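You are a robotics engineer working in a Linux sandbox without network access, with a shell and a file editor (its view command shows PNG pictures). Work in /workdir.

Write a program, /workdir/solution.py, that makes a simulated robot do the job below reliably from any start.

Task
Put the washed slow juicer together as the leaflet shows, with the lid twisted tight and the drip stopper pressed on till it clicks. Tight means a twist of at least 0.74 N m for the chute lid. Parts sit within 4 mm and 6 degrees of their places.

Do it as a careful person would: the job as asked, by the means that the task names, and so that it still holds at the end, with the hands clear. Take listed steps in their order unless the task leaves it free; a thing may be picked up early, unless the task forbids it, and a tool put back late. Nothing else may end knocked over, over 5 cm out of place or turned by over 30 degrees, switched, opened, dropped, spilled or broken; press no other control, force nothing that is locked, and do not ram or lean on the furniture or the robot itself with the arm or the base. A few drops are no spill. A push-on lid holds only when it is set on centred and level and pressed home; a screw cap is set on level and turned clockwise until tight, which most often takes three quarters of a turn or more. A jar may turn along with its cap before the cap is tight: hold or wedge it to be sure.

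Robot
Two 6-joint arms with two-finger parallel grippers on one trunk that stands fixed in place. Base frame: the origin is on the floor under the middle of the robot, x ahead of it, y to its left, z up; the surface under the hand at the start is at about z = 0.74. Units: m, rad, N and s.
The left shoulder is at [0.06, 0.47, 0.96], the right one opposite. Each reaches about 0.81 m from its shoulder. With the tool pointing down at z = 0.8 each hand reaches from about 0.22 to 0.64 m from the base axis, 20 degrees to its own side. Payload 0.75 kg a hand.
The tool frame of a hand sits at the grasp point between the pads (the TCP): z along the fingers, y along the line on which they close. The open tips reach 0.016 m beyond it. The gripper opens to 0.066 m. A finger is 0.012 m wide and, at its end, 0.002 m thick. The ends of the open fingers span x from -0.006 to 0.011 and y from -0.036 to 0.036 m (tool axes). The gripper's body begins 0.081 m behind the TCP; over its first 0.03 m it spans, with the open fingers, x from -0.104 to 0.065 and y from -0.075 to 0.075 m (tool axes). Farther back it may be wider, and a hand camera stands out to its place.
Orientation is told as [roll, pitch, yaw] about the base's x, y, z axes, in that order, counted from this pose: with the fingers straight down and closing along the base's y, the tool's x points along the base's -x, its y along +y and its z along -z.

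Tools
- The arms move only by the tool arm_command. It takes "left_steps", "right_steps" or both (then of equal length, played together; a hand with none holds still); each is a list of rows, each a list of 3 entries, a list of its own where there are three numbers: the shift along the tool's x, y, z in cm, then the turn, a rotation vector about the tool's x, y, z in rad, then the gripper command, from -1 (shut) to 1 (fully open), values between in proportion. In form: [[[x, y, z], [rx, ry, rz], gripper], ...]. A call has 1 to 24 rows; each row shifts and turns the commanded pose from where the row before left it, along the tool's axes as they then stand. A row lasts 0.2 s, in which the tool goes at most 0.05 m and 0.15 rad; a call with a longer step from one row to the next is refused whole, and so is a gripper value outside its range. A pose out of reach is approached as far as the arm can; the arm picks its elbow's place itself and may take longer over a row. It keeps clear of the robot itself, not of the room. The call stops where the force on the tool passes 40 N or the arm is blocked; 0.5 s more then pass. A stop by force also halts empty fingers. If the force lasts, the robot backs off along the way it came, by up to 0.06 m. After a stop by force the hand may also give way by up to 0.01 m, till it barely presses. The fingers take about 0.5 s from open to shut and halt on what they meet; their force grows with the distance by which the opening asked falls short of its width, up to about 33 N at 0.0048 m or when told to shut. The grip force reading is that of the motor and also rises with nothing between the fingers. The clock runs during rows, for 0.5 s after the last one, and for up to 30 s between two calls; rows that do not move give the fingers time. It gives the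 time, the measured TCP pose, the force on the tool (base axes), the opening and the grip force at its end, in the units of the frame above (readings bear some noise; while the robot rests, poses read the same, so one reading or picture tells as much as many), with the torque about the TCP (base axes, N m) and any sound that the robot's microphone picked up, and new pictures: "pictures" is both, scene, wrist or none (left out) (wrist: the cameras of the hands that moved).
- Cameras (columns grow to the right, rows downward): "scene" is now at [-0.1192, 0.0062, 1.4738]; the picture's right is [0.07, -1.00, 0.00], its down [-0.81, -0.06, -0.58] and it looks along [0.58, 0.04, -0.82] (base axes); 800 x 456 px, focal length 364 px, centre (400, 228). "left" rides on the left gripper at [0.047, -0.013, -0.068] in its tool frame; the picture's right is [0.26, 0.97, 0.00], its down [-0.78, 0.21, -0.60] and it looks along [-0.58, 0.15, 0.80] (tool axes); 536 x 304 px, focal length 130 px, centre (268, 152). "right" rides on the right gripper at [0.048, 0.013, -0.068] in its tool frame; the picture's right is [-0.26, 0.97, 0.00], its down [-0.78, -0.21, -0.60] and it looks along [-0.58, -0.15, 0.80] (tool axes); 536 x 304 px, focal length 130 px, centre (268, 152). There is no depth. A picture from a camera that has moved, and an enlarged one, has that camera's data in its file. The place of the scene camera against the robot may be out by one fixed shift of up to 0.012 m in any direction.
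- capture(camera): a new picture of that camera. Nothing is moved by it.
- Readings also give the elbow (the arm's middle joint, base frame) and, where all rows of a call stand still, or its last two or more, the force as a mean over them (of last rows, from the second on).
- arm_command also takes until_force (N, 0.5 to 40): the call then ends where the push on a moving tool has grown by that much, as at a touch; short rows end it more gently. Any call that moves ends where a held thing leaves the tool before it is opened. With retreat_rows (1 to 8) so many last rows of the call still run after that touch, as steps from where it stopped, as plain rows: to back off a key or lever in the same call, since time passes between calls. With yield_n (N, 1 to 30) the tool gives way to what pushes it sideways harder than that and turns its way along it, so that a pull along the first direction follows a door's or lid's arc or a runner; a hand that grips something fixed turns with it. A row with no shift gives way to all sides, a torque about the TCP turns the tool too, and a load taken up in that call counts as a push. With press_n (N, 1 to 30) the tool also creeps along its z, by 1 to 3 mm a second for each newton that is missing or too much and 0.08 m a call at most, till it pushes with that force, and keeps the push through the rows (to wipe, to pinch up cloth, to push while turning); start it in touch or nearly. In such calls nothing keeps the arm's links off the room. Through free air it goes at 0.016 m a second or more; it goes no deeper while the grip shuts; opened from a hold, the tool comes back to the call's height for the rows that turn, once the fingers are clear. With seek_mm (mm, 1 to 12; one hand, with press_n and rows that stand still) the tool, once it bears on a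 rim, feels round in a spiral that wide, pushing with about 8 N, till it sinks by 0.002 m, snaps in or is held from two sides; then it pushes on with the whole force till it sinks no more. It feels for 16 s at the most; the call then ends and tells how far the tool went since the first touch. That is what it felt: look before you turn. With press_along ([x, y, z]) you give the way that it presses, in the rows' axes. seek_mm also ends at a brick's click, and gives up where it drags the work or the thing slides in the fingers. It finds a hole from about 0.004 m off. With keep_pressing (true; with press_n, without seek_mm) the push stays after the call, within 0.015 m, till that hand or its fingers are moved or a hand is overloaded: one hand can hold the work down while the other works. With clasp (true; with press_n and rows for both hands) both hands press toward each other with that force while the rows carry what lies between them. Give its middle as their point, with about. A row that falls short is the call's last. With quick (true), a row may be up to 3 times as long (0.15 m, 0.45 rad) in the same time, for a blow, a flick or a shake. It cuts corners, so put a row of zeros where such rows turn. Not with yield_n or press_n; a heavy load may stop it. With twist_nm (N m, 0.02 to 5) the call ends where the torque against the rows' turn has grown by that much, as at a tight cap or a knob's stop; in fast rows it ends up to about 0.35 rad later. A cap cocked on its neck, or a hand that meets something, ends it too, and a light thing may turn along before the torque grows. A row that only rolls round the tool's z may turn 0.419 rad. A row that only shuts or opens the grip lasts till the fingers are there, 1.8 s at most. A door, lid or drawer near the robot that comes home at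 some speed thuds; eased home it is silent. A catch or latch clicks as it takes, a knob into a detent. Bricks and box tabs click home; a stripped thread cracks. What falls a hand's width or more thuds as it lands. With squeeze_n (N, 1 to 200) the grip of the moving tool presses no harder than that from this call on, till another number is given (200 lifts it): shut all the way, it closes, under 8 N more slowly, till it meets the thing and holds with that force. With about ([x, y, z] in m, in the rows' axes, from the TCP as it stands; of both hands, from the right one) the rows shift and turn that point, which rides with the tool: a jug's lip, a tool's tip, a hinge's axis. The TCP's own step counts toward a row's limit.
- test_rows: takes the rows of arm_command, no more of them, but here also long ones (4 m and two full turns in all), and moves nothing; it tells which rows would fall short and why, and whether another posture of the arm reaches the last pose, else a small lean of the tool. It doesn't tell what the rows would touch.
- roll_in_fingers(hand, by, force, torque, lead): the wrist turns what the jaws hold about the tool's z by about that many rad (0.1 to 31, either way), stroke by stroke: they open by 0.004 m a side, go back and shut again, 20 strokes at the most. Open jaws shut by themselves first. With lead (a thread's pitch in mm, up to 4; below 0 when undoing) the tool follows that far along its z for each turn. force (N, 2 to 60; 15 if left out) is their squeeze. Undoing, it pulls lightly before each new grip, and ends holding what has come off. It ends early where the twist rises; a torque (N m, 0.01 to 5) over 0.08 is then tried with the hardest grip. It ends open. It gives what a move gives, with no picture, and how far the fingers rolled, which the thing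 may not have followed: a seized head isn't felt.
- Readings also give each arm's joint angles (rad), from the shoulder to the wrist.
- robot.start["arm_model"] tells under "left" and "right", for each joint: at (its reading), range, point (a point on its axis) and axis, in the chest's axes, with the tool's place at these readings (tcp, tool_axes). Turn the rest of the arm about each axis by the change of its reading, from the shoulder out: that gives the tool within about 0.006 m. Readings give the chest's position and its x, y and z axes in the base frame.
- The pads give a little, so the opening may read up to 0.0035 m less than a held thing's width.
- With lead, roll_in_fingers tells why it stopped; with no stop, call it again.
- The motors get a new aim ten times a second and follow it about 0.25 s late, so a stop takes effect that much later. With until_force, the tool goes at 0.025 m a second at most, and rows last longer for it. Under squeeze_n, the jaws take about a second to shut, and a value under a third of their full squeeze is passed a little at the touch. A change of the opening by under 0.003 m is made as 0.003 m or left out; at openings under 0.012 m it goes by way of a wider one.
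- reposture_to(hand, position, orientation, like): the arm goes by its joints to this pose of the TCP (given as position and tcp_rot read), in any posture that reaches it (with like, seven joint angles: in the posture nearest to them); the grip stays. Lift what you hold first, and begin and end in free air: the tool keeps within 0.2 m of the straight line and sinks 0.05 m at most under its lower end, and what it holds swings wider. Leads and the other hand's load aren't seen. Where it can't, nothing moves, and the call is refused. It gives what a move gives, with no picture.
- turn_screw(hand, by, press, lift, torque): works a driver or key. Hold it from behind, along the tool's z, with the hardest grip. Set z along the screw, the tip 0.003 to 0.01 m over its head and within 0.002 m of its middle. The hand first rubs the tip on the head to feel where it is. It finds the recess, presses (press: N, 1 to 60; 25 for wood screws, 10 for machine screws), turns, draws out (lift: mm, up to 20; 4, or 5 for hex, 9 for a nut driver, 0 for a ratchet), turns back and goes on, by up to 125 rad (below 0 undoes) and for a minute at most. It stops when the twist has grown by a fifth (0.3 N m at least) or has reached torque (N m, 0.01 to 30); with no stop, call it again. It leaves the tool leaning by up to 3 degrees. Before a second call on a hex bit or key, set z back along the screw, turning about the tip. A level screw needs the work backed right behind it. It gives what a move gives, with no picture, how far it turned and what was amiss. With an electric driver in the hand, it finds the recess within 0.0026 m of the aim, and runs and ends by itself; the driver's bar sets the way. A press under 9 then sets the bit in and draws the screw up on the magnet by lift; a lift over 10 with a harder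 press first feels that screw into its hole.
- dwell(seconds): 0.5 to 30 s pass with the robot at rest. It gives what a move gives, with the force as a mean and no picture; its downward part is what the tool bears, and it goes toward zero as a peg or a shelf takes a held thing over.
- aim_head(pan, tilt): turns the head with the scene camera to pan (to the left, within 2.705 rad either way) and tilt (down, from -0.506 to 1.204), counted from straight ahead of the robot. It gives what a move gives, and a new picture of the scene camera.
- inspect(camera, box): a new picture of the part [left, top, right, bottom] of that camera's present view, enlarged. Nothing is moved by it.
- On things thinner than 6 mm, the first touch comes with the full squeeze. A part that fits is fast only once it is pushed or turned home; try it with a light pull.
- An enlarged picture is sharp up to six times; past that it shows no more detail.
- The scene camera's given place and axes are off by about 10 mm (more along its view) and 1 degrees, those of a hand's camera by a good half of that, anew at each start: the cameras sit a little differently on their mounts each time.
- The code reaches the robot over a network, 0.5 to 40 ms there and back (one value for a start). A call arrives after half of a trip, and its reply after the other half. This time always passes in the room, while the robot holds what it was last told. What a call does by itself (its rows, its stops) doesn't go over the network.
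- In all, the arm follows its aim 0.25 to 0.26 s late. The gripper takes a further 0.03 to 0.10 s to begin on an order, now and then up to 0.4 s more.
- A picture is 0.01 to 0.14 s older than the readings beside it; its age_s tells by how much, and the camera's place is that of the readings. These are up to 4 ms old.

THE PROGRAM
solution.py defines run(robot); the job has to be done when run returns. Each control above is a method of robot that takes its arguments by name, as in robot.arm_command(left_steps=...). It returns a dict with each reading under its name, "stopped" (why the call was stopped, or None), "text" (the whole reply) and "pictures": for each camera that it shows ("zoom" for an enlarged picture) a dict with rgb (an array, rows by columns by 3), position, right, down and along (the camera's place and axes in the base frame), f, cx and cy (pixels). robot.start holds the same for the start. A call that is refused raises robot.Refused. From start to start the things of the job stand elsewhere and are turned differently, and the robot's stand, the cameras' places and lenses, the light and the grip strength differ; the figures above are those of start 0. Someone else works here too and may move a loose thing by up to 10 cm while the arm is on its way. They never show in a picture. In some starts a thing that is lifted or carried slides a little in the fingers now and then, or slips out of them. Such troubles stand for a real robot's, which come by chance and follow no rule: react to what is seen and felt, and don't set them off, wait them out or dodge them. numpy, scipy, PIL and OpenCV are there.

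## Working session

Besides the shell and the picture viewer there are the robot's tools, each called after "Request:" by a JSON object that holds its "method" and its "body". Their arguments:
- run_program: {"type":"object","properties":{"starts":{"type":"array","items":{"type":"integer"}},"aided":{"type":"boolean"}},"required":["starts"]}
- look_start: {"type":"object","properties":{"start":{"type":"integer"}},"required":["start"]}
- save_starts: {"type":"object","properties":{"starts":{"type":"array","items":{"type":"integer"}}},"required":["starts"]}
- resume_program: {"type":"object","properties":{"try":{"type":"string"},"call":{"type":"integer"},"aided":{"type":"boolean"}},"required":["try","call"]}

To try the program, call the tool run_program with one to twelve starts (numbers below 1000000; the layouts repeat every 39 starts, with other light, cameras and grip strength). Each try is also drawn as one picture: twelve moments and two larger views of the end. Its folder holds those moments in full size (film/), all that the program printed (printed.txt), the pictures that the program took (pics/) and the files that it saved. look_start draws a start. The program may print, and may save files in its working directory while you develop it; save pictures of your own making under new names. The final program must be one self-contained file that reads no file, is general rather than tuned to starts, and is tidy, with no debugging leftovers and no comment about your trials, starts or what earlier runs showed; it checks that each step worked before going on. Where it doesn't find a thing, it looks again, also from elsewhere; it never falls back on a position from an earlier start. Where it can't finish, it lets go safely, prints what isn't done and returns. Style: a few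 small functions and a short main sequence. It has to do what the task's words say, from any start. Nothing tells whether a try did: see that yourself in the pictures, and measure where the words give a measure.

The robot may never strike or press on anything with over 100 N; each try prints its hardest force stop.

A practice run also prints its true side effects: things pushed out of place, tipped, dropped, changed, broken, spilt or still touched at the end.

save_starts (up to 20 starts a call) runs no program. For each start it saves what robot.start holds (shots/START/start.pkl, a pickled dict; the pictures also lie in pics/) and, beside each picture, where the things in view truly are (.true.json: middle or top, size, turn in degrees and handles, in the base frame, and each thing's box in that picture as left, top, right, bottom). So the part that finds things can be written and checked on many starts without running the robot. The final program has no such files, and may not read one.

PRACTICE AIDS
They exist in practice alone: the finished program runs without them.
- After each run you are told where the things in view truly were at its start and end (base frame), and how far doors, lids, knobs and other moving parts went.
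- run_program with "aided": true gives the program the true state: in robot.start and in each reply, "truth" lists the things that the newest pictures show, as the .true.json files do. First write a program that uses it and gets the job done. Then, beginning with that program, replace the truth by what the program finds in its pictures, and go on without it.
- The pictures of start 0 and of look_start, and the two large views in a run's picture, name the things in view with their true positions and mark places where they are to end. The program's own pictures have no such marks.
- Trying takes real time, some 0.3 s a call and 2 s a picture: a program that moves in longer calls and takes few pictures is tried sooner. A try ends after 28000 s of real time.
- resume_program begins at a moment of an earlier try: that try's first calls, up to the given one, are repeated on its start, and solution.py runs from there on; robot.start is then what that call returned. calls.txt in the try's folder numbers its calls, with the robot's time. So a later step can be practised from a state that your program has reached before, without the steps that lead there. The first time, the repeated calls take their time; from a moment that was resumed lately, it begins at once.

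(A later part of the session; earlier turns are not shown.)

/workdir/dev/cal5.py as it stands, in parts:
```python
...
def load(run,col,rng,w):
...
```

```bash
cd /workdir && cat src/f_plan.py src/g_eyes.py
```

```text
# ---------------------------------------------------------------- planning grasps and ways

# A grip closes on a width at a height of the part, this far (depth) beyond the TCP. With a radius it pinches the wall.
Grip = collections.namedtuple("Grip", "height width depth leans radius slope cost", defaults=(0, 0, 0))
Plan = collections.namedtuple("Plan", "cost arm grip hold take put drop")
LOW, HIGH = range(10, 56, 6), range(30, 71, 5)
CUP = [Grip(64, 58, 3, LOW), Grip(76, 3, 8, range(5, 36, 6), 27.5, 0, 5)]
GRIPS = {
    "beaker": CUP,
    "pot": CUP,
    "sieve": [Grip(19, 58, 7, LOW)],
    "drum": [Grip(67, 3.4, 5, LOW, 57.5, 4.4)],
    "seal": [Grip(5.5, 30, 11.5, range(10, 56, 4))],
    "stopper": [Grip(11, 22, 8, LOW)],
    "cage": [Grip(61.5, 4, 11, LOW, 52)],
    "basket": [Grip(62.5, 3.4, 11, LOW, 46.7, 4.4)],
    "auger": [Grip(67, 17.8, 8, range(15, 66, 5))],
    "lid": [Grip(55, 51, 2, HIGH)],
    "hopper": [Grip(41.5, 3.2, 11, HIGH, 50.4)],
    "pusher": [Grip(80, 29, 6, HIGH)],
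}
# A part's place is on another part, at a seat. On the way down the hand halts (height, step back) to look and
# correct; at the entry the part begins to fit in. Where the fingers don't fit beside it, it may slide the last bit.
Place = collections.namedtuple("Place", "on seat halts entry slide", defaults=(0,))
PLACES = {
    "beaker": Place("base", (*JUICE, 12.2), [(22, 0)], 6),
    "pot": Place("base", (*PULP, 12.2), [(22, 0)], 6),
    "sieve": Place("beaker", (0, 0, 70.5), [(30, 0)], 14),
    "drum": Place("base", (0, 0, 120.3), [(75, 0), (45, 0), (14, 0)], 7),
    "seal": Place("base", (0, 0, 124.5), [(88, 25), (56, 0), (39, 0)], 33.5, 55),
    "stopper": Place("drum", (*PEG, 21), [(32, 0), (17, 0)], 11.7),
    "cage": Place("drum", (0, 0, 4.2), [(88, 0), (45, 0)], 74, 28),
    "basket": Place("drum", (0, 0, 4.2), [(88, 0), (45, 0)], 74, 28),
    "auger": Place("base", (0, 0, 134.5), [(78, 0), (30, 0)], 23.5, 20),
    "lid": Place("drum", (0, 0, 66.7), [(36, 0), (18, 0)], 12),
    "hopper": Place("lid", (0, 0, 61), [(30, 0)], 14),
    "pusher": Place("hopper", (0, 0, -35), [(92, 22), (60, 0)], 50, 20),
}
PAD = 3  # the middle of the pads, in mm along the tool's x
STANDOFF = 60 * MM
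ROOMY = 25 * MM


class Room:
    """What stands in an arm's way, as a cloud of points. Farther out than edge, nothing is known."""

    def __init__(self, arm, bodies, edge):
        self.arm, self.edge = arm, edge
        self.points = np.concatenate([apply(body.T, piece.surface((3 if body.name in SHAPES else 15) * MM))
                                      for body in bodies for piece in body.shape])
        self.tree = cKDTree(self.points)

    def gap_of(self, block, T, floor=TABLE):
        near = self.points[self.tree.query_ball_point(apply(T, block.middle), block.size + ROOMY)]
        corners = apply(T, block.corners)
        return min(block.distance(apply(inv(T), near)).min(initial=ROOMY),
                   corners[:, 2].min() - floor, self.edge - corners[:, 0].max())

    def gap(self, T, opening, load=None):
        """The least room round the hand at a tool pose; what is far from the tips counts as larger."""
        arm = self.arm
        gaps = [self.gap_of(block, T) - 5 * MM for block in arm.hand.shape]
        gaps.append(self.gap_of(arm.fore.shape[0], arm.links(arm.joints(T))[1]) - 5 * MM)
        for finger, side in zip(arm.fingers, (1, -1)):
            at = T @ pose((0, side * opening / 2, 0))
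            gaps += [self.gap_of(finger.shape[0], at, floor=0), self.gap_of(finger.shape[1], at) - MM]
        if load:
            gaps.append(self.gap_of(hull_of(load.name), T @ load.local))
        return min(gaps)


@functools.cache
def hull_of(name):
    points = np.concatenate([piece.surface(3 * MM) for piece in SHAPES[name]])
    directions = np.concatenate([ring(1, z, 1) for z in (-3, -0.2, 0.2, 3)])
    return Block(points[np.unique((points @ directions.T).argmax(0))] / MM)


def wide(grip):
    """The opening on the way to a part."""
    return min(OPEN, (grip.width + 20) * MM)


def loose(grip):
    """The opening that lets a part go."""
    return min(OPEN, (grip.width + 8) * MM)


def backed_off(T, grip, by=STANDOFF):
    return shifted(T, by * UP) if grip.radius else T @ pose(-by * UP)


def holds(name):
    """All tool poses for a part, in its own frame, with their grips and costs."""
    headings = np.arange(0, 360, 12) if name == "drum" else [0]
    for grip in GRIPS[name]:
        sides = (1, -1) if grip.radius else (0,)
        for heading, side, lean, flip in itertools.product(headings, sides, grip.leans, (0, 1)):
            hold = (spin(Z, heading * DEG) @ pose((0, side * grip.radius * MM, grip.height * MM))
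                    @ spin(X, -side * grip.slope * DEG) @ spin(Y, -lean * DEG) @ DOWN @ spin(Z, flip * np.pi)
                    @ pose((-PAD * MM, 0, -grip.depth * MM)))
            yield grip, hold, grip.cost + 0.5 * flip + lean / (15 if grip.radius else 30)


def crowding(gap):
    return 6 * max(1 - gap / 0.015, 0) ** 2 if gap > 2 * MM else np.inf


def taking(room, grip, T):
    return crowding(min(room.gap(backed_off(T, grip, by), wide(grip)) for by in (0, 0.02, STANDOFF))), 0


def halted(T, halt):
    """The tool's pose at a halt: so far above its end, and so far back towards the wrist."""
    return T + np.pad((halt[0] * UP - halt[1] * unit(T[..., :3, 2] * [1, 1, 0]))[..., None] * MM,
                      [(0, 0)] * (T.ndim - 2) + [(0, 1), (3, 0)])


def putting(room, grip, T, place):
    """The cost of setting a part down with the tool at T, and the height from which it must slide home."""
    drop = 0
    while (gap := room.gap(shifted(T, drop * UP), loose(grip))) < 2.5 * MM:
        drop += max(MM, 2.5 * MM - gap)
        if drop > place.slide * MM:
            return np.inf, 0
    end = shifted(T, drop * UP)
    above = [halted(T, halt) for halt in place.halts if halt[0] * MM > drop] + [backed_off(end, grip, 0.02)]
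    gaps = [gap + (place.slide > 0) * 0.008] + [room.gap(P, loose(grip)) for P in above]
    return crowding(min(gaps)) + drop / 0.003, drop


def cheapest(poses, strains, judge):
    best = (np.inf, None, 0)
    for k in np.argsort(strains):
        if strains[k] >= best[0] - 0.3:
            break
        cost, drop = judge(poses[k])
        if strains[k] + cost < best[0]:
            best = (strains[k] + cost, poses[k], drop)
    return best


def plan_move(rooms, name, here, there, place):
    """The best way to take a part from here to there in one grasp, or None."""
    turns = spin(Z, np.arange(0, 360, 360 if name == "drum" else 12) * DEG)
    options = []
    for room, (grip, hold, cost) in itertools.product(rooms, holds(name)):
        takes, puts, strain = here @ turns @ hold, there @ turns @ hold, room.arm.strain
        at_put = strain(np.array([backed_off(puts, grip), *(halted(puts, halt) for halt in place.halts)])).max(0)
        at_take = strain(np.array([takes, shifted(takes, 0.04 * UP), backed_off(takes, grip)])).max(0)
        options.append((cost + at_take.min() + at_put.min(), cost, room, grip, hold, takes, at_take, puts, at_put))
    best = Plan(np.inf, *[None] * 6)
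    for bound, cost, room, grip, hold, takes, at_take, puts, at_put in sorted(options, key=lambda option: option[0]):
        if bound >= best.cost - 0.3:
            break
        put_cost, put, drop = cheapest(puts, at_put, lambda T: putting(room, grip, T, place))
        if cost + put_cost + at_take.min() < best.cost:
            take_cost, take, _ = cheapest(takes, at_take, lambda T: taking(room, grip, T))
            if cost + put_cost + take_cost < best.cost:
                best = Plan(cost + put_cost + take_cost, room.arm, grip, hold, take, put, drop)
    return best if best.arm else None


def raised(arm, q, by):
    """The same tool pose higher up, drawn in as far as the reach asks."""
    T = shifted(arm.links(q)[2], by * UP)
    wrist = arm.wrist(T)
    excess = np.linalg.norm(wrist[:2]) - math.sqrt(max(REACH ** 2 - wrist[2] ** 2, 0.01))
    return arm.joints(shifted(T, -max(excess, 0) * unit(wrist * [1, 1, 0]))).clip(LOWEST, HIGHEST) if by else q


def plan_way(room, goal):
    """Joint readings that lead the hand, and what it holds, clear of everything to a goal."""
    arm = room.arm
    ends = arm.links(np.array([arm.q, goal]))[2]
    opening = max(arm.width, 0 if arm.held else arm.opening)
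    at_ends = np.array([room.gap(T, opening, arm.held) for T in ends])

    @functools.cache
    def clear(a, b):
        for T in RANDOM.permutation(arm.links(np.linspace(a, b, 3 + int(np.abs(np.subtract(a, b)).sum() / 0.1)))[2]):
            needed = min(0.018, *(at_ends - 1.5 * MM + 0.1 * np.linalg.norm((ends - T)[:, :3, 3], axis=1)))
            if room.gap(T, opening, arm.held) < needed:
                return False
        return True

    heights = sorted(itertools.product((0, 0.03, 0.07, 0.12, 0.2, 0.3), repeat=2), key=sum)
    vias = [[raised(arm, arm.q, a), raised(arm, goal, b)] for a, b in heights]
    vias += [[a, (raised(arm, (a + b) / 2, 0.1) + RANDOM.normal(0, 0.4, 6)).clip(LOWEST, HIGHEST), b] for a, b in vias * 3]
    for via in vias:
        way = list(dict.fromkeys(tuple(q) for q in (arm.q, *via, goal)))
        if all(clear(a, b) for a, b in zip(way, way[1:])):
            return np.array(way[1:] or [goal])
    raise Trouble(f"the {arm.name} arm finds no free way")


def plan_strokes(rooms, lid):
    """The arm, the grip and the tool poses of the longest clockwise stroke round the lid's chute."""
    headings = np.arange(150, -151, -6) * DEG
    best = (0, None, None, None)
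    for room, (grip, hold, _) in itertools.product(rooms, holds("lid")):
        poses = pose(lid.p) @ spin(Z, headings) @ hold
        strain = np.maximum(room.arm.strain(poses), room.arm.strain(backed_off(poses, grip)))
        jumps = np.abs(np.diff(room.arm.joints(poses), axis=0, prepend=0)).max(1)
        if min(np.sum(strain < 3.5), 20) > best[0]:
            good = [s < 3.5 and jump < 0.3 and room.gap(T, OPEN) > 0.008 for T, s, jump in zip(poses, strain, jumps)]
            for ok, run in itertools.groupby(range(len(poses)), good.__getitem__):
                run = list(run)
                run = run[max(len(run) - 20, 0) // 2:][:20]
                if ok and len(run) > best[0]:
                    best = (len(run), room.arm, grip, poses[run])
    if best[0] < 4:
        raise Trouble("no hand can turn the lid")
    return best[1:]
# ---------------------------------------------------------------- looking

SEEN = 0.55  # the share of its edges that shows a part to be there


def bounds(part):
    return apply(part.T, hull_of(part.name).corners)


def loosely(part, mm, degrees):
    """A covariance for a part's pose. Only the drum and the base have a heading that matters."""
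    heading = degrees[2] if part.name in ("drum", "base") else 0
    return spread(np.array(mm), np.array([*degrees[:2], heading]))


class Scene:
    """The robot, its cameras, and what is known about the parts."""

    def __init__(self, robot):
        self.robot = robot
        self.arms = [Arm(robot, "left", 1), Arm(robot, "right", -1)]
        self.trunk = Frame(shape=TRUNK)
        self.head = Frame()
        self.lenses = dict(robot.start["pictures"])
        self.parts = {}

    def bodies(self):
        return [self.trunk, *self.parts.values(), *(body for arm in self.arms for body in arm.bodies)]

    def room(self, arm, part):
        """What is in the way of a grasp of this part."""
        others = [self.trunk, *(other for other in self.parts.values() if other is not part)]
        return Room(arm, others, max(part.p[0], self.parts["base"].p[0] + 0.03) + 0.11)

    def view(self, arm, points=None, most=6):
        """A picture of the head camera, or of an arm's, enlarged to take in these points."""
        name, camera = (arm.name, arm.camera) if arm else ("scene", self.head)
        lens = self.lenses[name]
        size = np.array(lens["rgb"].shape[1::-1])
        low, high, columns = np.zeros(2), size, (0, None)
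        if points is not None:
            x = apply(inv(camera.T), points)
            uv = (lens["f"] * x[:, :2] / np.maximum(x[:, 2:], 0.01) + size / 2).clip(0, size)
            half = size / 2 * np.clip((np.ptp(uv, axis=0) / size).max() * 1.1 + 0.04, 1 / most, 1)
            middle = ((uv.min(0) + uv.max(0)) / 2).clip(half, size - half)
            low, high = middle - half, middle + half
            if not arm:
                left, right = (np.sort(uv[:, 0])[[0, -1]] - low[0]) * size[0] / (2 * half[0])
                columns = max(int(left) - 90, 0), int(right) + 90
        reply = self.robot.inspect(camera=name, box=[*low.tolist(), *high.tolist()])
        blockers = [body for body in self.bodies() if not arm or body not in arm.bodies[:3]]
        return View(reply["pictures"]["zoom"], camera, blockers, columns)

    def near(self, view, point, radius):
        return [part for part in self.parts.values()
                if np.linalg.norm((part.p - point)[:2]) < radius and view.inside(view.project(bounds(part))).any()]

    def look(self, arm, free, focus=None):
        """Fit the hand's pose and these parts' poses to new pictures. Says whether the parts were seen."""
        tips = apply(arm.hand.T, np.array(box((0,), (-1, 1), (0, 1))) * [0, arm.width / 2, 0.016])
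        points = np.concatenate([tips, *map(bounds, free), np.zeros((0, 3)) if focus is None else focus])
        wrist, head = self.view(arm, points if free else None, 3), self.view(None, points)
        sights = [(wrist, self.near(wrist, arm.hand.p, 0.2 if free else 0.45)),
                  (head, self.near(head, arm.hand.p, 0.15) * bool(free) + arm.fingers)]
        before = {frame: frame.local for frame in free}
        shares, doubt = fit(sights, {arm.hand: arm.hand_doubt(), **free})
        if all(shares[part] > SEEN for part in free) and max(shares.values(), default=0) > SEEN:
            arm.learn(doubt[:6, :6])
            return True
        for frame, local in before.items():
            frame.local = local
        arm.pose_bodies()
        return False

    def see(self, part, doubt):
        """Fit one part to a close picture of the head camera."""
        view = self.view(None, bounds(part))
        return fit([(view, [part])], {part: doubt})[0][part]

    def calibrate_head(self):
        """The parts stand upright on the table: that tells how the head camera truly sits."""
        views = {part: self.view(None, bounds(part)) for part in self.parts.values()}
        for part, view in views.items():
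            fit([(view, [part])], {part: loosely(part, (5, 5, 0), (0, 0, 5))})
        free = {part: loosely(part, (15, 15, 0), (0, 0, 3)) for part in views}
        for _ in range(2):
            fit([(view, [part]) for part, view in views.items()], {self.head: spread(8, 0.7), **free}, search=False)

    def calibrate_mount(self, arm):
        """The fingers tell how the camera truly sits on the hand."""
        corners = np.concatenate([apply(finger.T, finger.shape[0].corners) for finger in arm.fingers])
        view = self.view(arm, corners[np.argsort(corners @ -arm.hand.T[:3, 2])[:8]], 2)
        return min(fit([(view, arm.fingers)], {arm.camera: spread(5, 0.5)})[0][finger] for finger in arm.fingers)

    def travel(self, arm, target):
        others = [body for body in self.bodies() if body not in (*arm.bodies, arm.held)]
        room = Room(arm, others, max(0.56, target[0, 3], arm.hand.p[0]) + 0.12)
        arm.follow(plan_way(room, arm.joints(target)))

    def parking(self, arm):
        return pose((0.27, 0.56 * arm.side, 1.1)) @ spin(Z, 0.4 * arm.side) @ DOWN

    def park(self, arm):
        if arm.miss(self.parking(arm)) > 0.05:
            self.travel(arm, self.parking(arm))
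```

```bash
cd /workdir && cat src/h_work.py dev/hooks.py dev/main_aided.py dev/build.py
```

```text
# ---------------------------------------------------------------- moving one part

SQUEEZE = {"seal": 6}


def seat_of(scene, name):
    place = PLACES[name]
    under = scene.parts[place.on].T
    return pose(apply(under, np.array(place.seat) * MM)) @ spin(Z, yaw_of(under))


def misfit(part, seat):
    """How far a part is from a seat: sideways, upward, and turned."""
    off = inv(seat) @ part.T
    turned = np.linalg.norm(untwist(off)[3:]) if part.name == "drum" else lean_of(off)
    return np.linalg.norm(off[:2, 3]), off[2, 3], turned


def look_in_hand(scene, arm, mm, degrees, focus=None):
    part = arm.held
    if not (scene.look(arm, {part: loosely(part, [mm] * 3, [degrees] * 3)}, focus)
            or scene.look(arm, {part: loosely(part, [5] * 3, [10] * 3)}, focus)):
        raise Trouble(f"the {part.name} is not seen in the fingers")


def reach_for(scene, arm, part, grip, take):
    """Bring the open fingers round a part, looking on the way."""
    hold = inv(part.T) @ take
    arm.opening = wide(grip)
    scene.travel(arm, backed_off(take, grip))
    for by in (0.03, 0.015, 0.015):
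        before = inv(part.T) @ arm.hand.T
        if not scene.look(arm, {part: loosely(part, (2, 2, 0.3), (0, 0, 2))}):
            raise Trouble(f"the {part.name} is not where it was")
        if arm.miss(part.T @ before) < 2.5 * MM:
            break
        arm.glide(backed_off(part.T @ hold, grip, by))
    arm.glide(backed_off(part.T @ hold, grip, min(by + 0.015, 0.8 * arm.miss(part.T @ hold))), part.T @ hold)
    arm.trim(part.T @ hold, 1.5 * MM, touching=True)


def grasp(arm, part, grip):
    arm.set_opening(0, squeeze_n=SQUEEZE.get(part.name, 200))
    if not max(grip.width - 6, 0.8) * MM < arm.width < (grip.width + 6) * MM:
        raise Trouble(f"the fingers missed the {part.name}")


def pick_up(scene, part, plan):
    arm = plan.arm
    reach_for(scene, arm, part, plan.grip, plan.take)
    grasp(arm, part, plan.grip)
    part.attach(arm.hand)
    arm.held = part
    arm.glide(shifted(arm.hand.T, 0.04 * UP))
    look_in_hand(scene, arm, 2, 4)


def aim(arm, seat, plan, halt):
    """The tool pose that holds the part upright at a halt over a seat."""
    part = arm.held
    end = seat @ inv(part.local)
    if part.name != "drum":
        heading = [math.atan2(T[1, 1], T[0, 1]) for T in (plan.put, end)]
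        end = seat @ spin(Z, heading[0] - heading[1]) @ inv(part.local)
    return halted(end, halt)


def line_up(scene, plan, seat, halt):
    """Look at a halt, and correct until the held part is about over its seat."""
    arm, focus = plan.arm, apply(seat, hull_of(plan.arm.held.name).corners)
    for _ in range(4):
        look_in_hand(scene, arm, 0.7, 1.5, focus)
        miss = arm.miss(aim(arm, seat, plan, halt))
        if miss > 2 * MM:
            arm.glide(aim(arm, seat, plan, halt))
        if miss < 5 * MM:
            return


def let_go(arm, grip):
    arm.relax()
    arm.held.attach(None)
    arm.held = None
    arm.set_opening(max(loose(grip), min(OPEN, arm.width + 8 * MM)))
    arm.glide(backed_off(arm.hand.T, grip, 0.055))


def set_down(scene, part, plan, seat, place):
    arm, drop = plan.arm, plan.drop / MM
    halts = [halt for halt in place.halts if halt[0] > drop + 2]
    scene.travel(arm, aim(arm, seat, plan, halts[0]))
    for halt in halts:
        if halt is not halts[0]:
            arm.glide(aim(arm, seat, plan, halt), pace=0.3)
        line_up(scene, plan, seat, halt)
    stops = [h for h in (place.entry + 3, place.entry - 4) if drop + 2 < h < halts[-1][0] - 3]
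    for height in (*stops, drop):
        arm.glide(aim(arm, seat, plan, (height, 0)), pace=0.2, touching=True)
        arm.trim(aim(arm, seat, plan, (height, 0)), 1.3 * MM, touching=True)
    look_in_hand(scene, arm, 1, 2)
    if part.name == "stopper":
        press_on(scene, arm)
    let_go(arm, plan.grip)
    part.local = shifted(part.T, -plan.drop * UP)
    scene.look(arm, {part: loosely(part, (2, 2, 3), (2, 2, 2))})


def move(scene, name):
    part, place, seat = scene.parts[name], PLACES[name], seat_of(scene, name)
    plan = plan_move([scene.room(arm, part) for arm in scene.arms], name, part.T, seat, place)
    if not plan:
        raise Trouble(f"no grasp takes the {name} to its place")
    for arm in scene.arms:
        if arm is not plan.arm:
            scene.park(arm)
    pick_up(scene, part, plan)
    set_down(scene, part, plan, seat, place)


def press_on(scene, arm):
    start = arm.hand.T
    for depth in range(3, 25, 3):
        arm.glide(shifted(start, -depth * MM * UP), pace=0.1, touching=True)
        look_in_hand(scene, arm, 1, 2)
        if "click" in arm.reply["text"] or arm.reply[arm.name + "_contact_force"][2] > 30:
            break


def twist_lid(scene):
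    lid = scene.parts["lid"]
    arm, grip, stroke = plan_strokes([scene.room(arm, lid) for arm in scene.arms], lid)
    for other in scene.arms:
        if other is not arm:
            scene.park(other)
    reach_for(scene, arm, lid, grip, stroke[0])
    for _ in range(int(12 * DEG ** -1 / (6 * len(stroke))) + 1):
        grasp(arm, lid, grip)
        try:
            for piece in np.array_split(stroke[1:], 3):
                arm.glide(*shifted(piece, -2 * MM * UP), pace=0.5, touching=True, twist_nm=1.0)
        except Stopped:
            break
        finally:
            scene.look(arm, {lid: loosely(lid, (1, 1, 2), (2, 2, 0))})
            arm.relax()
            arm.set_opening(OPEN)
        arm.glide(*stroke[::-1], pace=1)
        scene.look(arm, {lid: loosely(lid, (1, 1, 2), (2, 2, 0))})
        arm.trim(stroke[0], 1.5 * MM)
    arm.glide(backed_off(arm.hand.T, grip))


def survey(scene):
    for arm in scene.arms:
        arm.follow([arm.joints(scene.parking(arm))])
    scene.lenses["scene"] = scene.robot.aim_head(pan=0, tilt=0.9)["pictures"]["scene"]
    scene.head.local = camera_pose(scene.lenses["scene"])
    find_all(scene)
    scene.calibrate_head()
    for arm in scene.arms:
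        scene.travel(arm, pose((0.36, 0.3 * arm.side, 0.96)) @ spin(Z, -0.5 * arm.side) @ spin(Y, -0.35) @ DOWN)
        scene.calibrate_mount(arm)
        scene.look(arm, {})
        scene.park(arm)
# ---------------------------------------------------------------- development only
import os, pickle, sys, time, traceback
np.set_printoptions(precision=1, suppress=True, linewidth=200)
NAMES={'juicer motor base':'base','juice beaker':'beaker','pulp pot':'pot','froth sieve':'sieve','juicer drum':'drum','shaft seal':'seal','wiper cage':'cage','strainer basket':'basket','juicer auger':'auger','fruit hopper':'hopper','fruit pusher':'pusher','drip stopper':'stopper','chute lid':'lid'}
OFF=dict(drum=(-.002,.0112,0),base=(0,.023,0))
class Traced:
    def __init__(s,robot):
        s.robot=robot; s.start=robot.start; s.Refused=robot.Refused; s.n=0; s.truth={}; s.t=0; s.cost=collections.Counter(); s.cnt=collections.Counter(); s.note(robot.start); s.f=open('log.txt','w'); s.raw=open('raw.txt','w')
    def note(s,r):
        s.t=r.get('time',s.t)
        for t in r.get('truth',[]):
            if t['name'] in NAMES: s.truth[NAMES[t['name']]]=t
    def __getattr__(s,k):
        def call(**a):
            t0=time.time(); r=getattr(s.robot,k)(**a); s.cost[k+a.get('camera','')]+=time.time()-t0; s.cnt[k+a.get('camera','')]+=1; s.n+=1; s.note(r); s.last=r
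            print(s.n,k,{x:(y if 'steps' not in x else len(y)) for x,y in a.items()},'\n',r['text'],file=s.raw,flush=True)
            extra=[l for l in r['text'].split('\n') if not l.startswith(('time','left','right','chest','head pan'))]
            if k!='inspect' and extra: log('   !',k,' | '.join(extra)[:300])
            return r
        return call
def log(*a): print('%d %.0fs'%(TR.n,TR.t),*a,file=TR.f,flush=True)
def tr(name):
    t=TR.truth.get(name); return t and '%.0f %.0f z%.0f..%.0f t%s y%.0f'%(*np.array(t['centre'][:2])*1e3,*(np.array(t['foot_top_z'])-.74)*1e3,t['tilt'],t['yaw'])
def est(p):
    return '%s %.1f %.1f z%.1f t%.1f y%.0f'%(p.name,*apply(p.T,np.r_[0,0,hull_of(p.name).middle[2]]-OFF.get(p.name,(0,0,0)))[:2]*1e3,(p.p[2]-.74)*1e3,lean_of(p.T)/DEG,yaw_of(p.T)/DEG)
def overlay(view,bodies):
    im=view.rgb.copy()
    for b in bodies:
        p,t=view.outline(b,bodies,7)
        if not len(p): continue
        uv=view.project(p); d=view.misses(uv,view.normals(p,t))[1]
        for (u,v),e in zip(uv,d): cv2.circle(im,(int(u*16),int(v*16)),14,(0,255,0) if e<1.3 else (255,0,255),-1,cv2.LINE_AA,4)
    return im
_fit=fit
def fit(sights,free,search=True):
    before={f:f.local for f in free}; t0=time.process_time(); shares,doubt=_fit(sights,free,search)
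    if len(sights)<=3 and not QUIET:
        log('  fit',' '.join('%s:%.2f'%(b.name[:4] or 'f',v) for b,v in shares.items()),'|',' '.join('%s %s'%(f.name or 'hand',untwist(inv(before[f])@f.local)/([MM]*3+[DEG]*3)) for f in free),'%.1fs'%(time.process_time()-t0))
        ims=[overlay(v,b) for v,b in sights]; H=max(i.shape[0] for i in ims)
        im=np.hstack([cv2.resize(i,(i.shape[1]*H//i.shape[0],H)) for i in ims]); cv2.imwrite('fit%03d.jpg'%TR.n,im[...,::-1],[1,88])
        for f in free:
            if f.name and TR.truth: log('     ',est(f),'| true',tr(f.name))
    return shares,doubt
QUIET=False
def _wrap(name):
    f=getattr(Arm,name)
    def g(self,*a,**k):
        n=TR.n; target=a[-1] if name=='glide' else a[0]
        try: return f(self,*a,**k)
        finally:
          d=target[:3,3]-self.hand.p
          if TR.n>n: log('  '+name,self.name[0],'x%d'%(TR.n-n),'miss',d*1e3,'%.1fdeg'%(np.linalg.norm(untwist(inv(self.hand.T)@target)[3:])/DEG),'F',np.array(self.reply[self.name+'_contact_force']),'Mz',self.reply[self.name+'_moment'][2],'w%.1f'%(self.width*1e3))
    setattr(Arm,name,g)
_wrap('glide'); _wrap('trim')
_plan=plan_move
def plan_move(rooms,name,*a):
    t0=time.process_time(); p=_plan(rooms,name,*a)
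    log('PLAN',name,p and '%s lean %.0f flip %d pinch %d cost %.1f drop %.0f'%(p.arm.name,180-lean_of(p.hold)/DEG,p.hold[2,0]>0,p.grip.radius>0,p.cost,p.drop*1e3),'%.1fs'%(time.process_time()-t0)); return p
def save_state(scene,tag):
    S=dict(n=TR.n,head=scene.head.local,lens={k:dict(v,rgb=np.broadcast_to(np.uint8(0),v['rgb'].shape[:2]+(0,))) for k,v in scene.lenses.items()},truth=TR.truth,parts={k:p.T for k,p in scene.parts.items()},
      arms=[{k:getattr(a,k) for k in('error','doubt','lead','opening','q')}|dict(cam=a.camera.local) for a in scene.arms],extra={k:v for k,v in vars(scene).items() if k not in('robot','arms','trunk','head','lenses','parts')})
def load_state(robot,path):
    S=pickle.load(open(path,'rb')); robot.start=dict(robot.start,pictures=S['lens']); scene=Scene(robot); scene.head.local=S['head']; TR.truth={**S['truth'],**TR.truth}
    scene.parts={k:Frame(T,shape=SHAPES[k],name=k) for k,T in S['parts'].items()}; vars(scene).update(S['extra'])
    for a,d in zip(scene.arms,S['arms']):
        a.camera.local=d.pop('cam'); vars(a).update(d); a.pose_bodies()
    TR.n=S['n']; return scene
def true_pose(n):
    t=TR.truth[n]; return pose(np.r_[t['centre'][:2],.74])@spin(Z,t['yaw']*DEG)@pose(OFF.get(n,(0,0,0)))
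def find_state(robot,tag=None):
    import glob
    q=np.r_[[Arm(types_ns(robot),n,k).q for n,k in(('left',1),('right',-1))]]
    best=min((np.abs(np.array([a['q'] for a in pickle.load(open(f,'rb'))['arms']])-q).max()-1e-9*int(f.split('/')[3][:3]),f) for f in glob.glob('/workdir/runs/*/state_%s.pkl'%(tag or '*')))
    log('state',best); return best[1]
def types_ns(robot):
    import types,pickle
    st=dict(robot.start); st['pictures']=pickle.load(open('/workdir/shots/0/start.pkl','rb'))['pictures']; return types.SimpleNamespace(start=st)
def find_all(scene):
    for n in SHAPES:
        scene.parts[n]=Frame(true_pose(n),shape=SHAPES[n],name=n)
        b=bounds(scene.parts[n])
    # the truth is in the true frame; shift it to where the nominal camera shows it
    global QUIET; QUIET=True
    v=scene.view(None); _fit([(v,list(scene.parts.values()))],{scene.head:spread(8,.7)})
def run(robot):
    global TR,QUIET
    TR=robot=Traced(robot)
    try:
        if RESUME: scene=load_state(robot,RESUME)
        else:
            scene=Scene(robot); ch=scene.calibrate_head
            def cal():
                global QUIET
                ch(); QUIET=False
                for p in scene.parts.values(): log(est(p),'| true',tr(p.name))
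            scene.calibrate_head=cal; survey(scene); del scene.calibrate_head
        for name in TODO or PLACES:
            save_state(scene,name)
            for k in range(2):
                try: twist_lid(scene) if name=='twist' else move(scene,name); break
                except Trouble as e:
                    log('TROUBLE',e); print(name,e)
                    if 'not where' not in str(e) or name=='twist':
                        for a in scene.arms:
                            if a.held: let_go(a,GRIPS[name][0])
                        if name in('drum','lid'): return
                        break
                    scene.view(None); scene.parts[name].local=true_pose(name)
            if name!='twist': log('DONE',name,np.array(misfit(scene.parts[name],seat_of(scene,name)))/[MM,MM,DEG])
        save_state(scene,'end')
    except Exception:
        log(traceback.format_exc()); print(traceback.format_exc()[-600:])
import sys,glob
# build.py [main-file [resume-state [parts,...]]]
a=sys.argv[1:]
s='\n\n'.join(open(f).read().rstrip('\n')+'\n' for f in sorted(glob.glob('/workdir/src/*.py')))
if a:
    s+='\n\n'+open('/workdir/dev/hooks.py').read()+'\nRESUME=%r\nTODO=%r\n'%(a[1] if len(a)>1 and a[1]!='-' else None,a[2].split(',') if len(a)>2 else None)+open('/workdir/dev/%s.py'%a[0]).read()
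open('/workdir/solution.py','w').write(s); compile(s,'s','exec')
```

```bash
cd /workdir && ls runs && cat dev/exp2.py dev/exp3.py dev/fake.py dev/lib.py dev/plantest.py dev/sealgeo.py dev/mont.py && python3 -c "
import json
for t in json.load(open('shots/0/pics/000_scene.true.json'))['things']: print(t)
"
```

```text
002_start1
003_start0
004_start0
005_start0
005_start1
006_start0
006_start13
006_start9
007_start0
008_start2
008_start3
009_start0
009_start1
009_start13
009_start4
009_start9
010_start4
011_start4
012_start13
013_start4
014_start4
015_start0
def truth(scene,*names):
    scene.robot.inspect(camera='scene',box=[300,120,520,245]); log('   T',' | '.join(n+' '+str(tr(n)) for n in names))
def show(arm):
    r=arm.reply; log('   F',np.array(r[arm.name+'_contact_force']),'M',r[arm.name+'_moment'],'w%.1f'%(arm.width*1e3),'g',r[arm.name+'_grip_force'],'p',arm.hand.p*1e3,'yaw %.1f'%(math.atan2(arm.hand.T[1,1],arm.hand.T[0,1])/DEG),'lead',arm.lead*1e3)
def exp_stopper(robot):
    scene=load_state(robot,find_state(robot,'cage')); st=scene.parts['stopper']
    arm=scene.arms[0]; arm.set_opening(0); down=(arm.hand.T[:3,:3].T@-UP).tolist()
    R=arm.hand.T[:3,:3]; T=pose(st.p+.018*UP-R@[.004,0,.016],R)
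    arm.glide(shifted(T,.012*UP)); scene.look(arm,{st:loosely(st,(1,1,1),(1,1,0))})
    T=pose(st.p+.018*UP-R@[.004,0,.016],R); arm.glide(shifted(T,.003*UP)); arm.trim(shifted(T,.003*UP),MM)
    for n in (5,10,15,20,25,30):
        arm.read(robot.arm_command(left_steps=[[[0,0,0],[0,0,0],-1]]*12,press_n=n,press_along=down,keep_pressing=True)); log('press',n); show(arm); truth(scene,'stopper','drum','base')
        if 'click' in arm.reply['text']: break
    scene.view(arm)
    arm.read(robot.arm_command(left_steps=[[(-np.array(down)*.6).tolist(),[0,0,0],-1]]*10)); show(arm); truth(scene,'stopper','drum','base')
def exp_twist(robot):
    scene=load_state(robot,find_state(robot,'twist'))
    lid = scene.parts["lid"]
    GRIPS['lid']=[Grip(17+5.9*math.sin(L*DEG)+11*math.cos(L*DEG),51,5,[L]) for L in range(20,56,5)]
    arm, grip, stroke = plan_strokes([scene.room(arm, lid) for arm in scene.arms], lid)
    for other in scene.arms:
        if other is not arm: scene.park(other)
    stroke=shifted(stroke,4*MM*UP)
    reach_for(scene, arm, lid, grip, stroke[0]); log('lean',180-lean_of(stroke[0])/DEG,len(stroke))
    down=(arm.hand.T[:3,:3].T@-UP).tolist()
    arm.set_opening(.054)
    arm.command([arm.q+arm.lead]*6,press_n=6,press_along=down); show(arm)
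    grasp(arm, lid, grip); show(arm); scene.look(arm,{lid:loosely(lid,(1,1,1),(1,1,0))})
    axis=lid.p.copy(); T0=arm.hand.T
    def about(a): return pose(axis)@spin(Z,-a*DEG)@pose(-axis)@T0
    try: arm.glide(*[about(a) for a in np.linspace(0,78,14)[1:]],pace=1,touching=True,twist_nm=0.3)
    except Stopped: pass
    show(arm); truth(scene,'lid','drum','base')
    T0=arm.hand.T
    arm.command([arm.q+arm.lead]*10,press_n=25,press_along=down,keep_pressing=True); show(arm); truth(scene,'lid','drum','base')
    for k in range(10):
        try: arm.command([arm.joints(about(a)) for a in np.linspace(3*k,3*k+3,4)],press_n=25,press_along=down,keep_pressing=True,twist_nm=2)
        except Stopped: break
        show(arm); truth(scene,'lid','drum','base')
        if arm.reply[arm.name+'_moment'][2]>1.45 or arm.width<.046: break
    scene.look(arm,{lid:loosely(lid,(2,2,2),(2,2,0))})
    arm.set_opening(OPEN); truth(scene,'lid','drum','base')
def run(robot):
    global TR
    TR=robot=Traced(robot)
    try: (exp_stopper if robot.start['time']<200 else exp_twist)(robot)
    except Exception: log(traceback.format_exc()); print(traceback.format_exc()[-600:])
def run(robot):
    global TR
    TR=robot=Traced(robot); sc=Scene(robot); rng=np.random.default_rng(1); D=[]
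    for n in SHAPES: sc.parts[n]=Frame(true_pose(n),shape=SHAPES[n],name=n)
    for a in sc.arms: a.follow([a.joints(sc.parking(a))])
    a=sc.arms[0]; a.opening=0
    base=sc.parts['base']
    # closed tips on the table in front of the drum
    for lean,az in ((40,-20),(40,-75)):
        T=pose((0.35,0.22,0.79))@spin(Z,az*DEG)@spin(Y,-lean*DEG)@DOWN
        sc.travel(a,T)
        try: a.glide(shifted(T,-.07*UP),pace=.1,touching=True,until_force=9)
        except Stopped: pass
        q0=a.q.copy(); H=a.sensitivity()[:,:6]; R=a.hand.T[:3,:3]; K=np.array([80,80,80,25,25,20.])
        for k,F in enumerate([(0,0,-f) for f in (5,10,15,20,25,20,15,10,15,20)]+[(*rng.uniform(-4,4,2),-rng.uniform(12,24)) for _ in range(14)]):
            aim=q0+H.T@np.r_[R.T@F,np.cross([.004,0,.016],R.T@F)]/K
            try: a.command([a.q+a.lead,aim,aim,aim])
            except Stopped: continue
            D.append((F,aim,a.q.copy(),a.reply['left_contact_force'],a.reply['left_moment'],a.reply.get('left_mean force')))
            log(np.array(F),(aim-a.q)*1e3,(a.q-q0)*1e3,a.hand.p*1e3,a.reply['left_contact_force'],a.reply['left_moment'])
        a.relax(); a.glide(shifted(T,.03*UP))
    pickle.dump(D,open('stiff.pkl','wb'))
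# runs solution.py against a kinematic stand-in (no pictures) to catch plain errors
import sys,pickle,json,types,os; sys.path.insert(0,'/workdir/dev'); import util, numpy as np
from scipy.spatial.transform import Rotation as Rot
os.makedirs('/tmp/fake',exist_ok=True); os.chdir('/tmp/fake')
G={}; exec(compile(open('/workdir/solution.py').read(),'solution.py','exec'),G)
class Robot:
    Refused=ValueError
    def __init__(s,st):
        s.start=pickle.load(open(f'/workdir/shots/{st}/start.pkl','rb')); s.start['truth']=json.load(open(f'/workdir/shots/{st}/pics/000_scene.true.json'))['things']
        s.r={k:v for k,v in s.start.items() if k not in('pictures',)}; s.r.update(text='',stopped=None); s.w=0
    def arm_command(s,**k):
        for h in('left','right'):
            if h+'_steps' in k:
                p,R=util.pose(s.r,h); assert len(k[h+'_steps'])<=24
                for d,v,g in k[h+'_steps']:
                    assert np.linalg.norm(d)<=5 and np.linalg.norm(v)<=.15,(d,v)
                    p=p+R@np.array(d)/100; R=R@util.rv2R(v); s.r['time']+=.2
                s.r[h+'_position']=p; s.r[h+'_tcp_rot']=Rot.from_matrix(R@util.D).as_euler('xyz'); s.r[h+'_grip_width']=max((g+1)*.033,s.w if g==-1 else 0)
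        s.r['time']+=.5
        return dict(s.r)
    def aim_head(s,**k): return dict(s.r,pictures=s.start['pictures'])
    def inspect(s,camera,box): return dict(s.r,pictures={'zoom':s.start['pictures'][camera]})
for st in sys.argv[1:]:
    rb=Robot(st)
    G['fit']=G['_fit']=lambda sights,free,search=True:(G['collections'].defaultdict(lambda:1.,{0:1.}),np.eye(6*len(free))*1e-6)
    G['View'].find_edges=lambda s:None
    g=G.setdefault('_grasp',G['grasp'])
    def grasp(arm,part,grip): rb.w=grip.width/1e3; g(arm,part,grip)
    G['grasp']=grasp
    G['run'](rb); print(st,'time',round(rb.r['time']),'calls',G['TR'].n,[l.strip() for l in open('log.txt') if 'TROUBLE' in l])
import sys,pickle,glob,os,time; sys.path.insert(0,'/workdir/dev')
from show import sheet
import util
for _f in sorted(glob.glob('/workdir/src/*.py')): exec(compile(open(_f).read(),_f,'exec'))
np.set_printoptions(precision=2,suppress=True,linewidth=170)
def camT(P):
    R=np.c_[P['right'],P['down'],P['along']]; u,_,v=np.linalg.svd(R); return pose(P['position'],u@v)
def overlay(view,bodies,k=1,crop=True,pad=25,step=5):
    im=cv2.resize(view.rgb,None,fx=k,fy=k,interpolation=cv2.INTER_CUBIC); U=[]
    for b in bodies:
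        p,t=view.outline(b,bodies,step)
        if not len(p): continue
        uv=view.project(p); d=view.misses(uv,view.normals(p,t))[1]; U.append(uv)
        for (u,v),e in zip(uv,d): cv2.circle(im,(int(((u+.5)*k-.5)*16),int(((v+.5)*k-.5)*16)),10,(0,255,0) if e<1.3 else (255,0,255),-1,cv2.LINE_AA,4)
    if crop and U:
        U=np.concatenate(U)*k; a=np.maximum(U.min(0)-pad,0).astype(int); b=(U.max(0)+pad).astype(int); im=im[a[1]:b[1],a[0]:b[0]]
    return np.ascontiguousarray(im)
def fitsize(im,w,h=None):
    s=min(w/im.shape[1],(h or w)/im.shape[0]); return cv2.resize(im,None,fx=s,fy=s,interpolation=cv2.INTER_AREA if s<1 else cv2.INTER_CUBIC)
from lib import *
import json,types
NAMES={'juicer motor base':'base','juice beaker':'beaker','pulp pot':'pot','froth sieve':'sieve','juicer drum':'drum','shaft seal':'seal','wiper cage':'cage','strainer basket':'basket','juicer auger':'auger','fruit hopper':'hopper','fruit pusher':'pusher','drip stopper':'stopper','chute lid':'lid'}
OFF=dict(drum=(-.002,.0112,0),base=(0,.023,0))
def world(things):
    return {NAMES[t['name']]:Frame(pose(np.r_[t['centre'][:2],.74])@spin(Z,t['yaw']*DEG)@pose(OFF.get(NAMES[t['name']],(0,0,0))),shape=SHAPES[NAMES[t['name']]],name=NAMES[t['name']]) for t in things if t['name'] in NAMES}
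if __name__=='__main__':
  for s in map(int,sys.argv[1:]):
    st=pickle.load(open(f'/workdir/shots/{s}/start.pkl','rb')); W=world(json.load(open(f'/workdir/shots/{s}/pics/000_scene.true.json'))['things'])
    robot=types.SimpleNamespace(start=st); arms=[Arm(robot,n,k) for n,k in (('left',1),('right',-1))]; out=[]; t0=time.time()
    for n,pl in PLACES.items():
        goal=W[pl.on].T@pose(np.array(pl.seat)*MM)
        rooms=[Room(a,[b for k,b in W.items() if k!=n]+[Frame(shape=TRUNK)],max(W[n].p[0]+.1,W['base'].p[0]+.13)) for a in arms]
        p=plan_move(rooms,n,W[n].T,goal,pl)
        out.append(n[:4]+':'+('NONE' if not p else '%s%.0f%s%s,%.0f%s'%(p.arm.name[0],180-lean_of(p.hold)/DEG,'f'*int(p.hold[2,0]>0),'p'*(p.grip.radius>0),p.cost,(',d%.0f'%(p.drop/MM) if p.drop else ''))))
        W[n].local=goal
    print(s,' '.join(out),'%.0fs'%(time.time()-t0),flush=True)
from plantest import *
st=pickle.load(open('/workdir/shots/0/start.pkl','rb')); robot=types.SimpleNamespace(start=st); arms=[Arm(robot,n,k) for n,k in (('left',1),('right',-1))]
a=arms[0]
drum=Frame(pose((0.45,0.1,.74+.121))@spin(Z,-90*DEG),shape=SHAPES['drum'][:1],name='drum')
room=Room(a,[drum],2)
for flip in (0,1):
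  for pad,depth in((3,11.5),(6,13),(0,13)):
    out=[]
    for L in range(5,41,5):
        hold=pose((0,0,.006))@spin(Y,-L*DEG)@DOWN@spin(Z,flip*np.pi)@pose((-pad*MM,0,-depth*MM))
        for d in range(0,70):
            T=pose((.45,.1,.74+.1255+d*MM))@spin(Z,-.7)@hold
            g=[room.gap_of(b,T) for b in a.hand.shape]+[room.gap_of(b,T@pose((0,s*.016,0)),0) for f,s in zip(a.fingers,(1,-1)) for b in f.shape[1:]]+[room.gap_of(f.shape[0],T@pose((0,s*.016,0)),0)+(d<8)*.01 for f,s in zip(a.fingers,(1,-1))]
            if min(g)>1*MM: break
            k=np.argmin(g)
        out.append('%d:%d(%d)'%(L,d,k))
    print(flip,pad,*out)
for s in range(20):
    W=world(json.load(open(f'/workdir/shots/{s}/pics/000_scene.true.json'))['things']); p=W['base'].p
    D=min(np.linalg.norm((p-a.shoulder)[:2]) for a in arms)
    f=lambda h:next(L for L in range(60) if math.hypot(D-.212*math.sin(L*DEG),.74+.131+h+.212*math.cos(L*DEG)-.96)<.592)
    print(s,'%.3f'%D,f(.025),f(.04),f(.08),end=' | ')
import sys
from PIL import Image, ImageDraw
def mont(files,out,cols=3,crop=None,scale=1.0,label=True):
    ims=[Image.open(f).convert('RGB') for f in files]
    if crop: ims=[i.crop(crop) for i in ims]
    ims=[i.resize((int(i.width*scale),int(i.height*scale)),Image.LANCZOS) for i in ims]
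    w=max(i.width for i in ims);h=max(i.height for i in ims)
    M=Image.new('RGB',(w*cols,h*((len(ims)+cols-1)//cols)))
    for k,i in enumerate(ims):
        if label: ImageDraw.Draw(i).text((2,2),'/'.join(files[k].split('/')[-3:]).replace('pics/','')[-32:],fill=(255,255,0))
        M.paste(i,((k%cols)*w,(k//cols)*h))
    M.save(out)
if __name__=='__main__':
    a=sys.argv[1:]; out=a.pop(0); cols=int(a.pop(0)); scale=float(a.pop(0)); crop=None
    if ',' in a[0]: crop=tuple(map(int,a.pop(0).split(',')))
    mont(a,out,cols,crop,scale)
{'name': 'juicer motor base', 'centre': [0.466, 0.007, 0.831], 'size': [0.22, 0.205, 0.182], 'yaw': -78.0, 'tilt': 0, 'foot_top_z': [0.74, 0.922], 'box': [376, 124, 467, 245]}
{'name': 'juice beaker', 'centre': [0.324, -0.361, 0.782], 'size': [0.058, 0.058, 0.085], 'yaw': -112.0, 'tilt': 0, 'foot_top_z': [0.74, 0.825], 'box': [564, 234, 608, 277]}
{'name': 'pulp pot', 'centre': [0.418, -0.272, 0.782], 'size': [0.058, 0.058, 0.085], 'yaw': -81.0, 'tilt': 0, 'foot_top_z': [0.74, 0.825], 'box': [519, 198, 556, 239]}
{'name': 'froth sieve', 'centre': [0.295, -0.214, 0.753], 'size': [0.058, 0.058, 0.026], 'yaw': 96.0, 'tilt': 0, 'foot_top_z': [0.74, 0.766], 'box': [502, 256, 530, 282]}
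{'name': 'juicer drum', 'centre': [0.489, 0.238, 0.78], 'size': [0.16, 0.174, 0.08], 'yaw': -90.0, 'tilt': 0, 'foot_top_z': [0.74, 0.82], 'box': [291, 155, 355, 221]}
{'name': 'shaft seal', 'centre': [0.268, 0.168, 0.745], 'size': [0.03, 0.03, 0.01], 'yaw': -39.0, 'tilt': 0, 'foot_top_z': [0.74, 0.75], 'box': [335, 265, 349, 279]}
{'name': 'wiper cage', 'centre': [0.455, 0.417, 0.773], 'size': [0.108, 0.108, 0.066], 'yaw': -9.0, 'tilt': 0, 'foot_top_z': [0.74, 0.806], 'box': [226, 170, 277, 218]}
{'name': 'strainer basket', 'centre': [0.315, 0.44, 0.774], 'size': [0.098, 0.098, 0.068], 'yaw': -11.0, 'tilt': 0, 'foot_top_z': [0.74, 0.808], 'box': [195, 214, 249, 264]}
{'name': 'juicer auger', 'centre': [0.591, -0.358, 0.778], 'size': [0.074, 0.074, 0.076], 'yaw': 65.0, 'tilt': 0, 'foot_top_z': [0.74, 0.816], 'box': [541, 157, 574, 190]}
{'name': 'fruit hopper', 'centre': [0.454, -0.445, 0.763], 'size': [0.104, 0.104, 0.046], 'yaw': -109.0, 'tilt': 0, 'foot_top_z': [0.74, 0.786], 'box': [584, 194, 632, 231]}
{'name': 'fruit pusher', 'centre': [0.286, 0.017, 0.786], 'size': [0.048, 0.048, 0.092], 'yaw': 72.0, 'tilt': 0, 'foot_top_z': [0.74, 0.832], 'box': [399, 243, 422, 276]}
{'name': 'drip stopper', 'centre': [0.232, 0.099, 0.749], 'size': [0.022, 0.022, 0.018], 'yaw': -14.0, 'tilt': 0, 'foot_top_z': [0.74, 0.758], 'box': [365, 282, 376, 294]}
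{'name': 'chute lid', 'centre': [0.579, -0.225, 0.777], 'size': [0.13, 0.13, 0.075], 'yaw': -93.0, 'tilt': 0, 'foot_top_z': [0.74, 0.815], 'box': [481, 153, 531, 199]}
```

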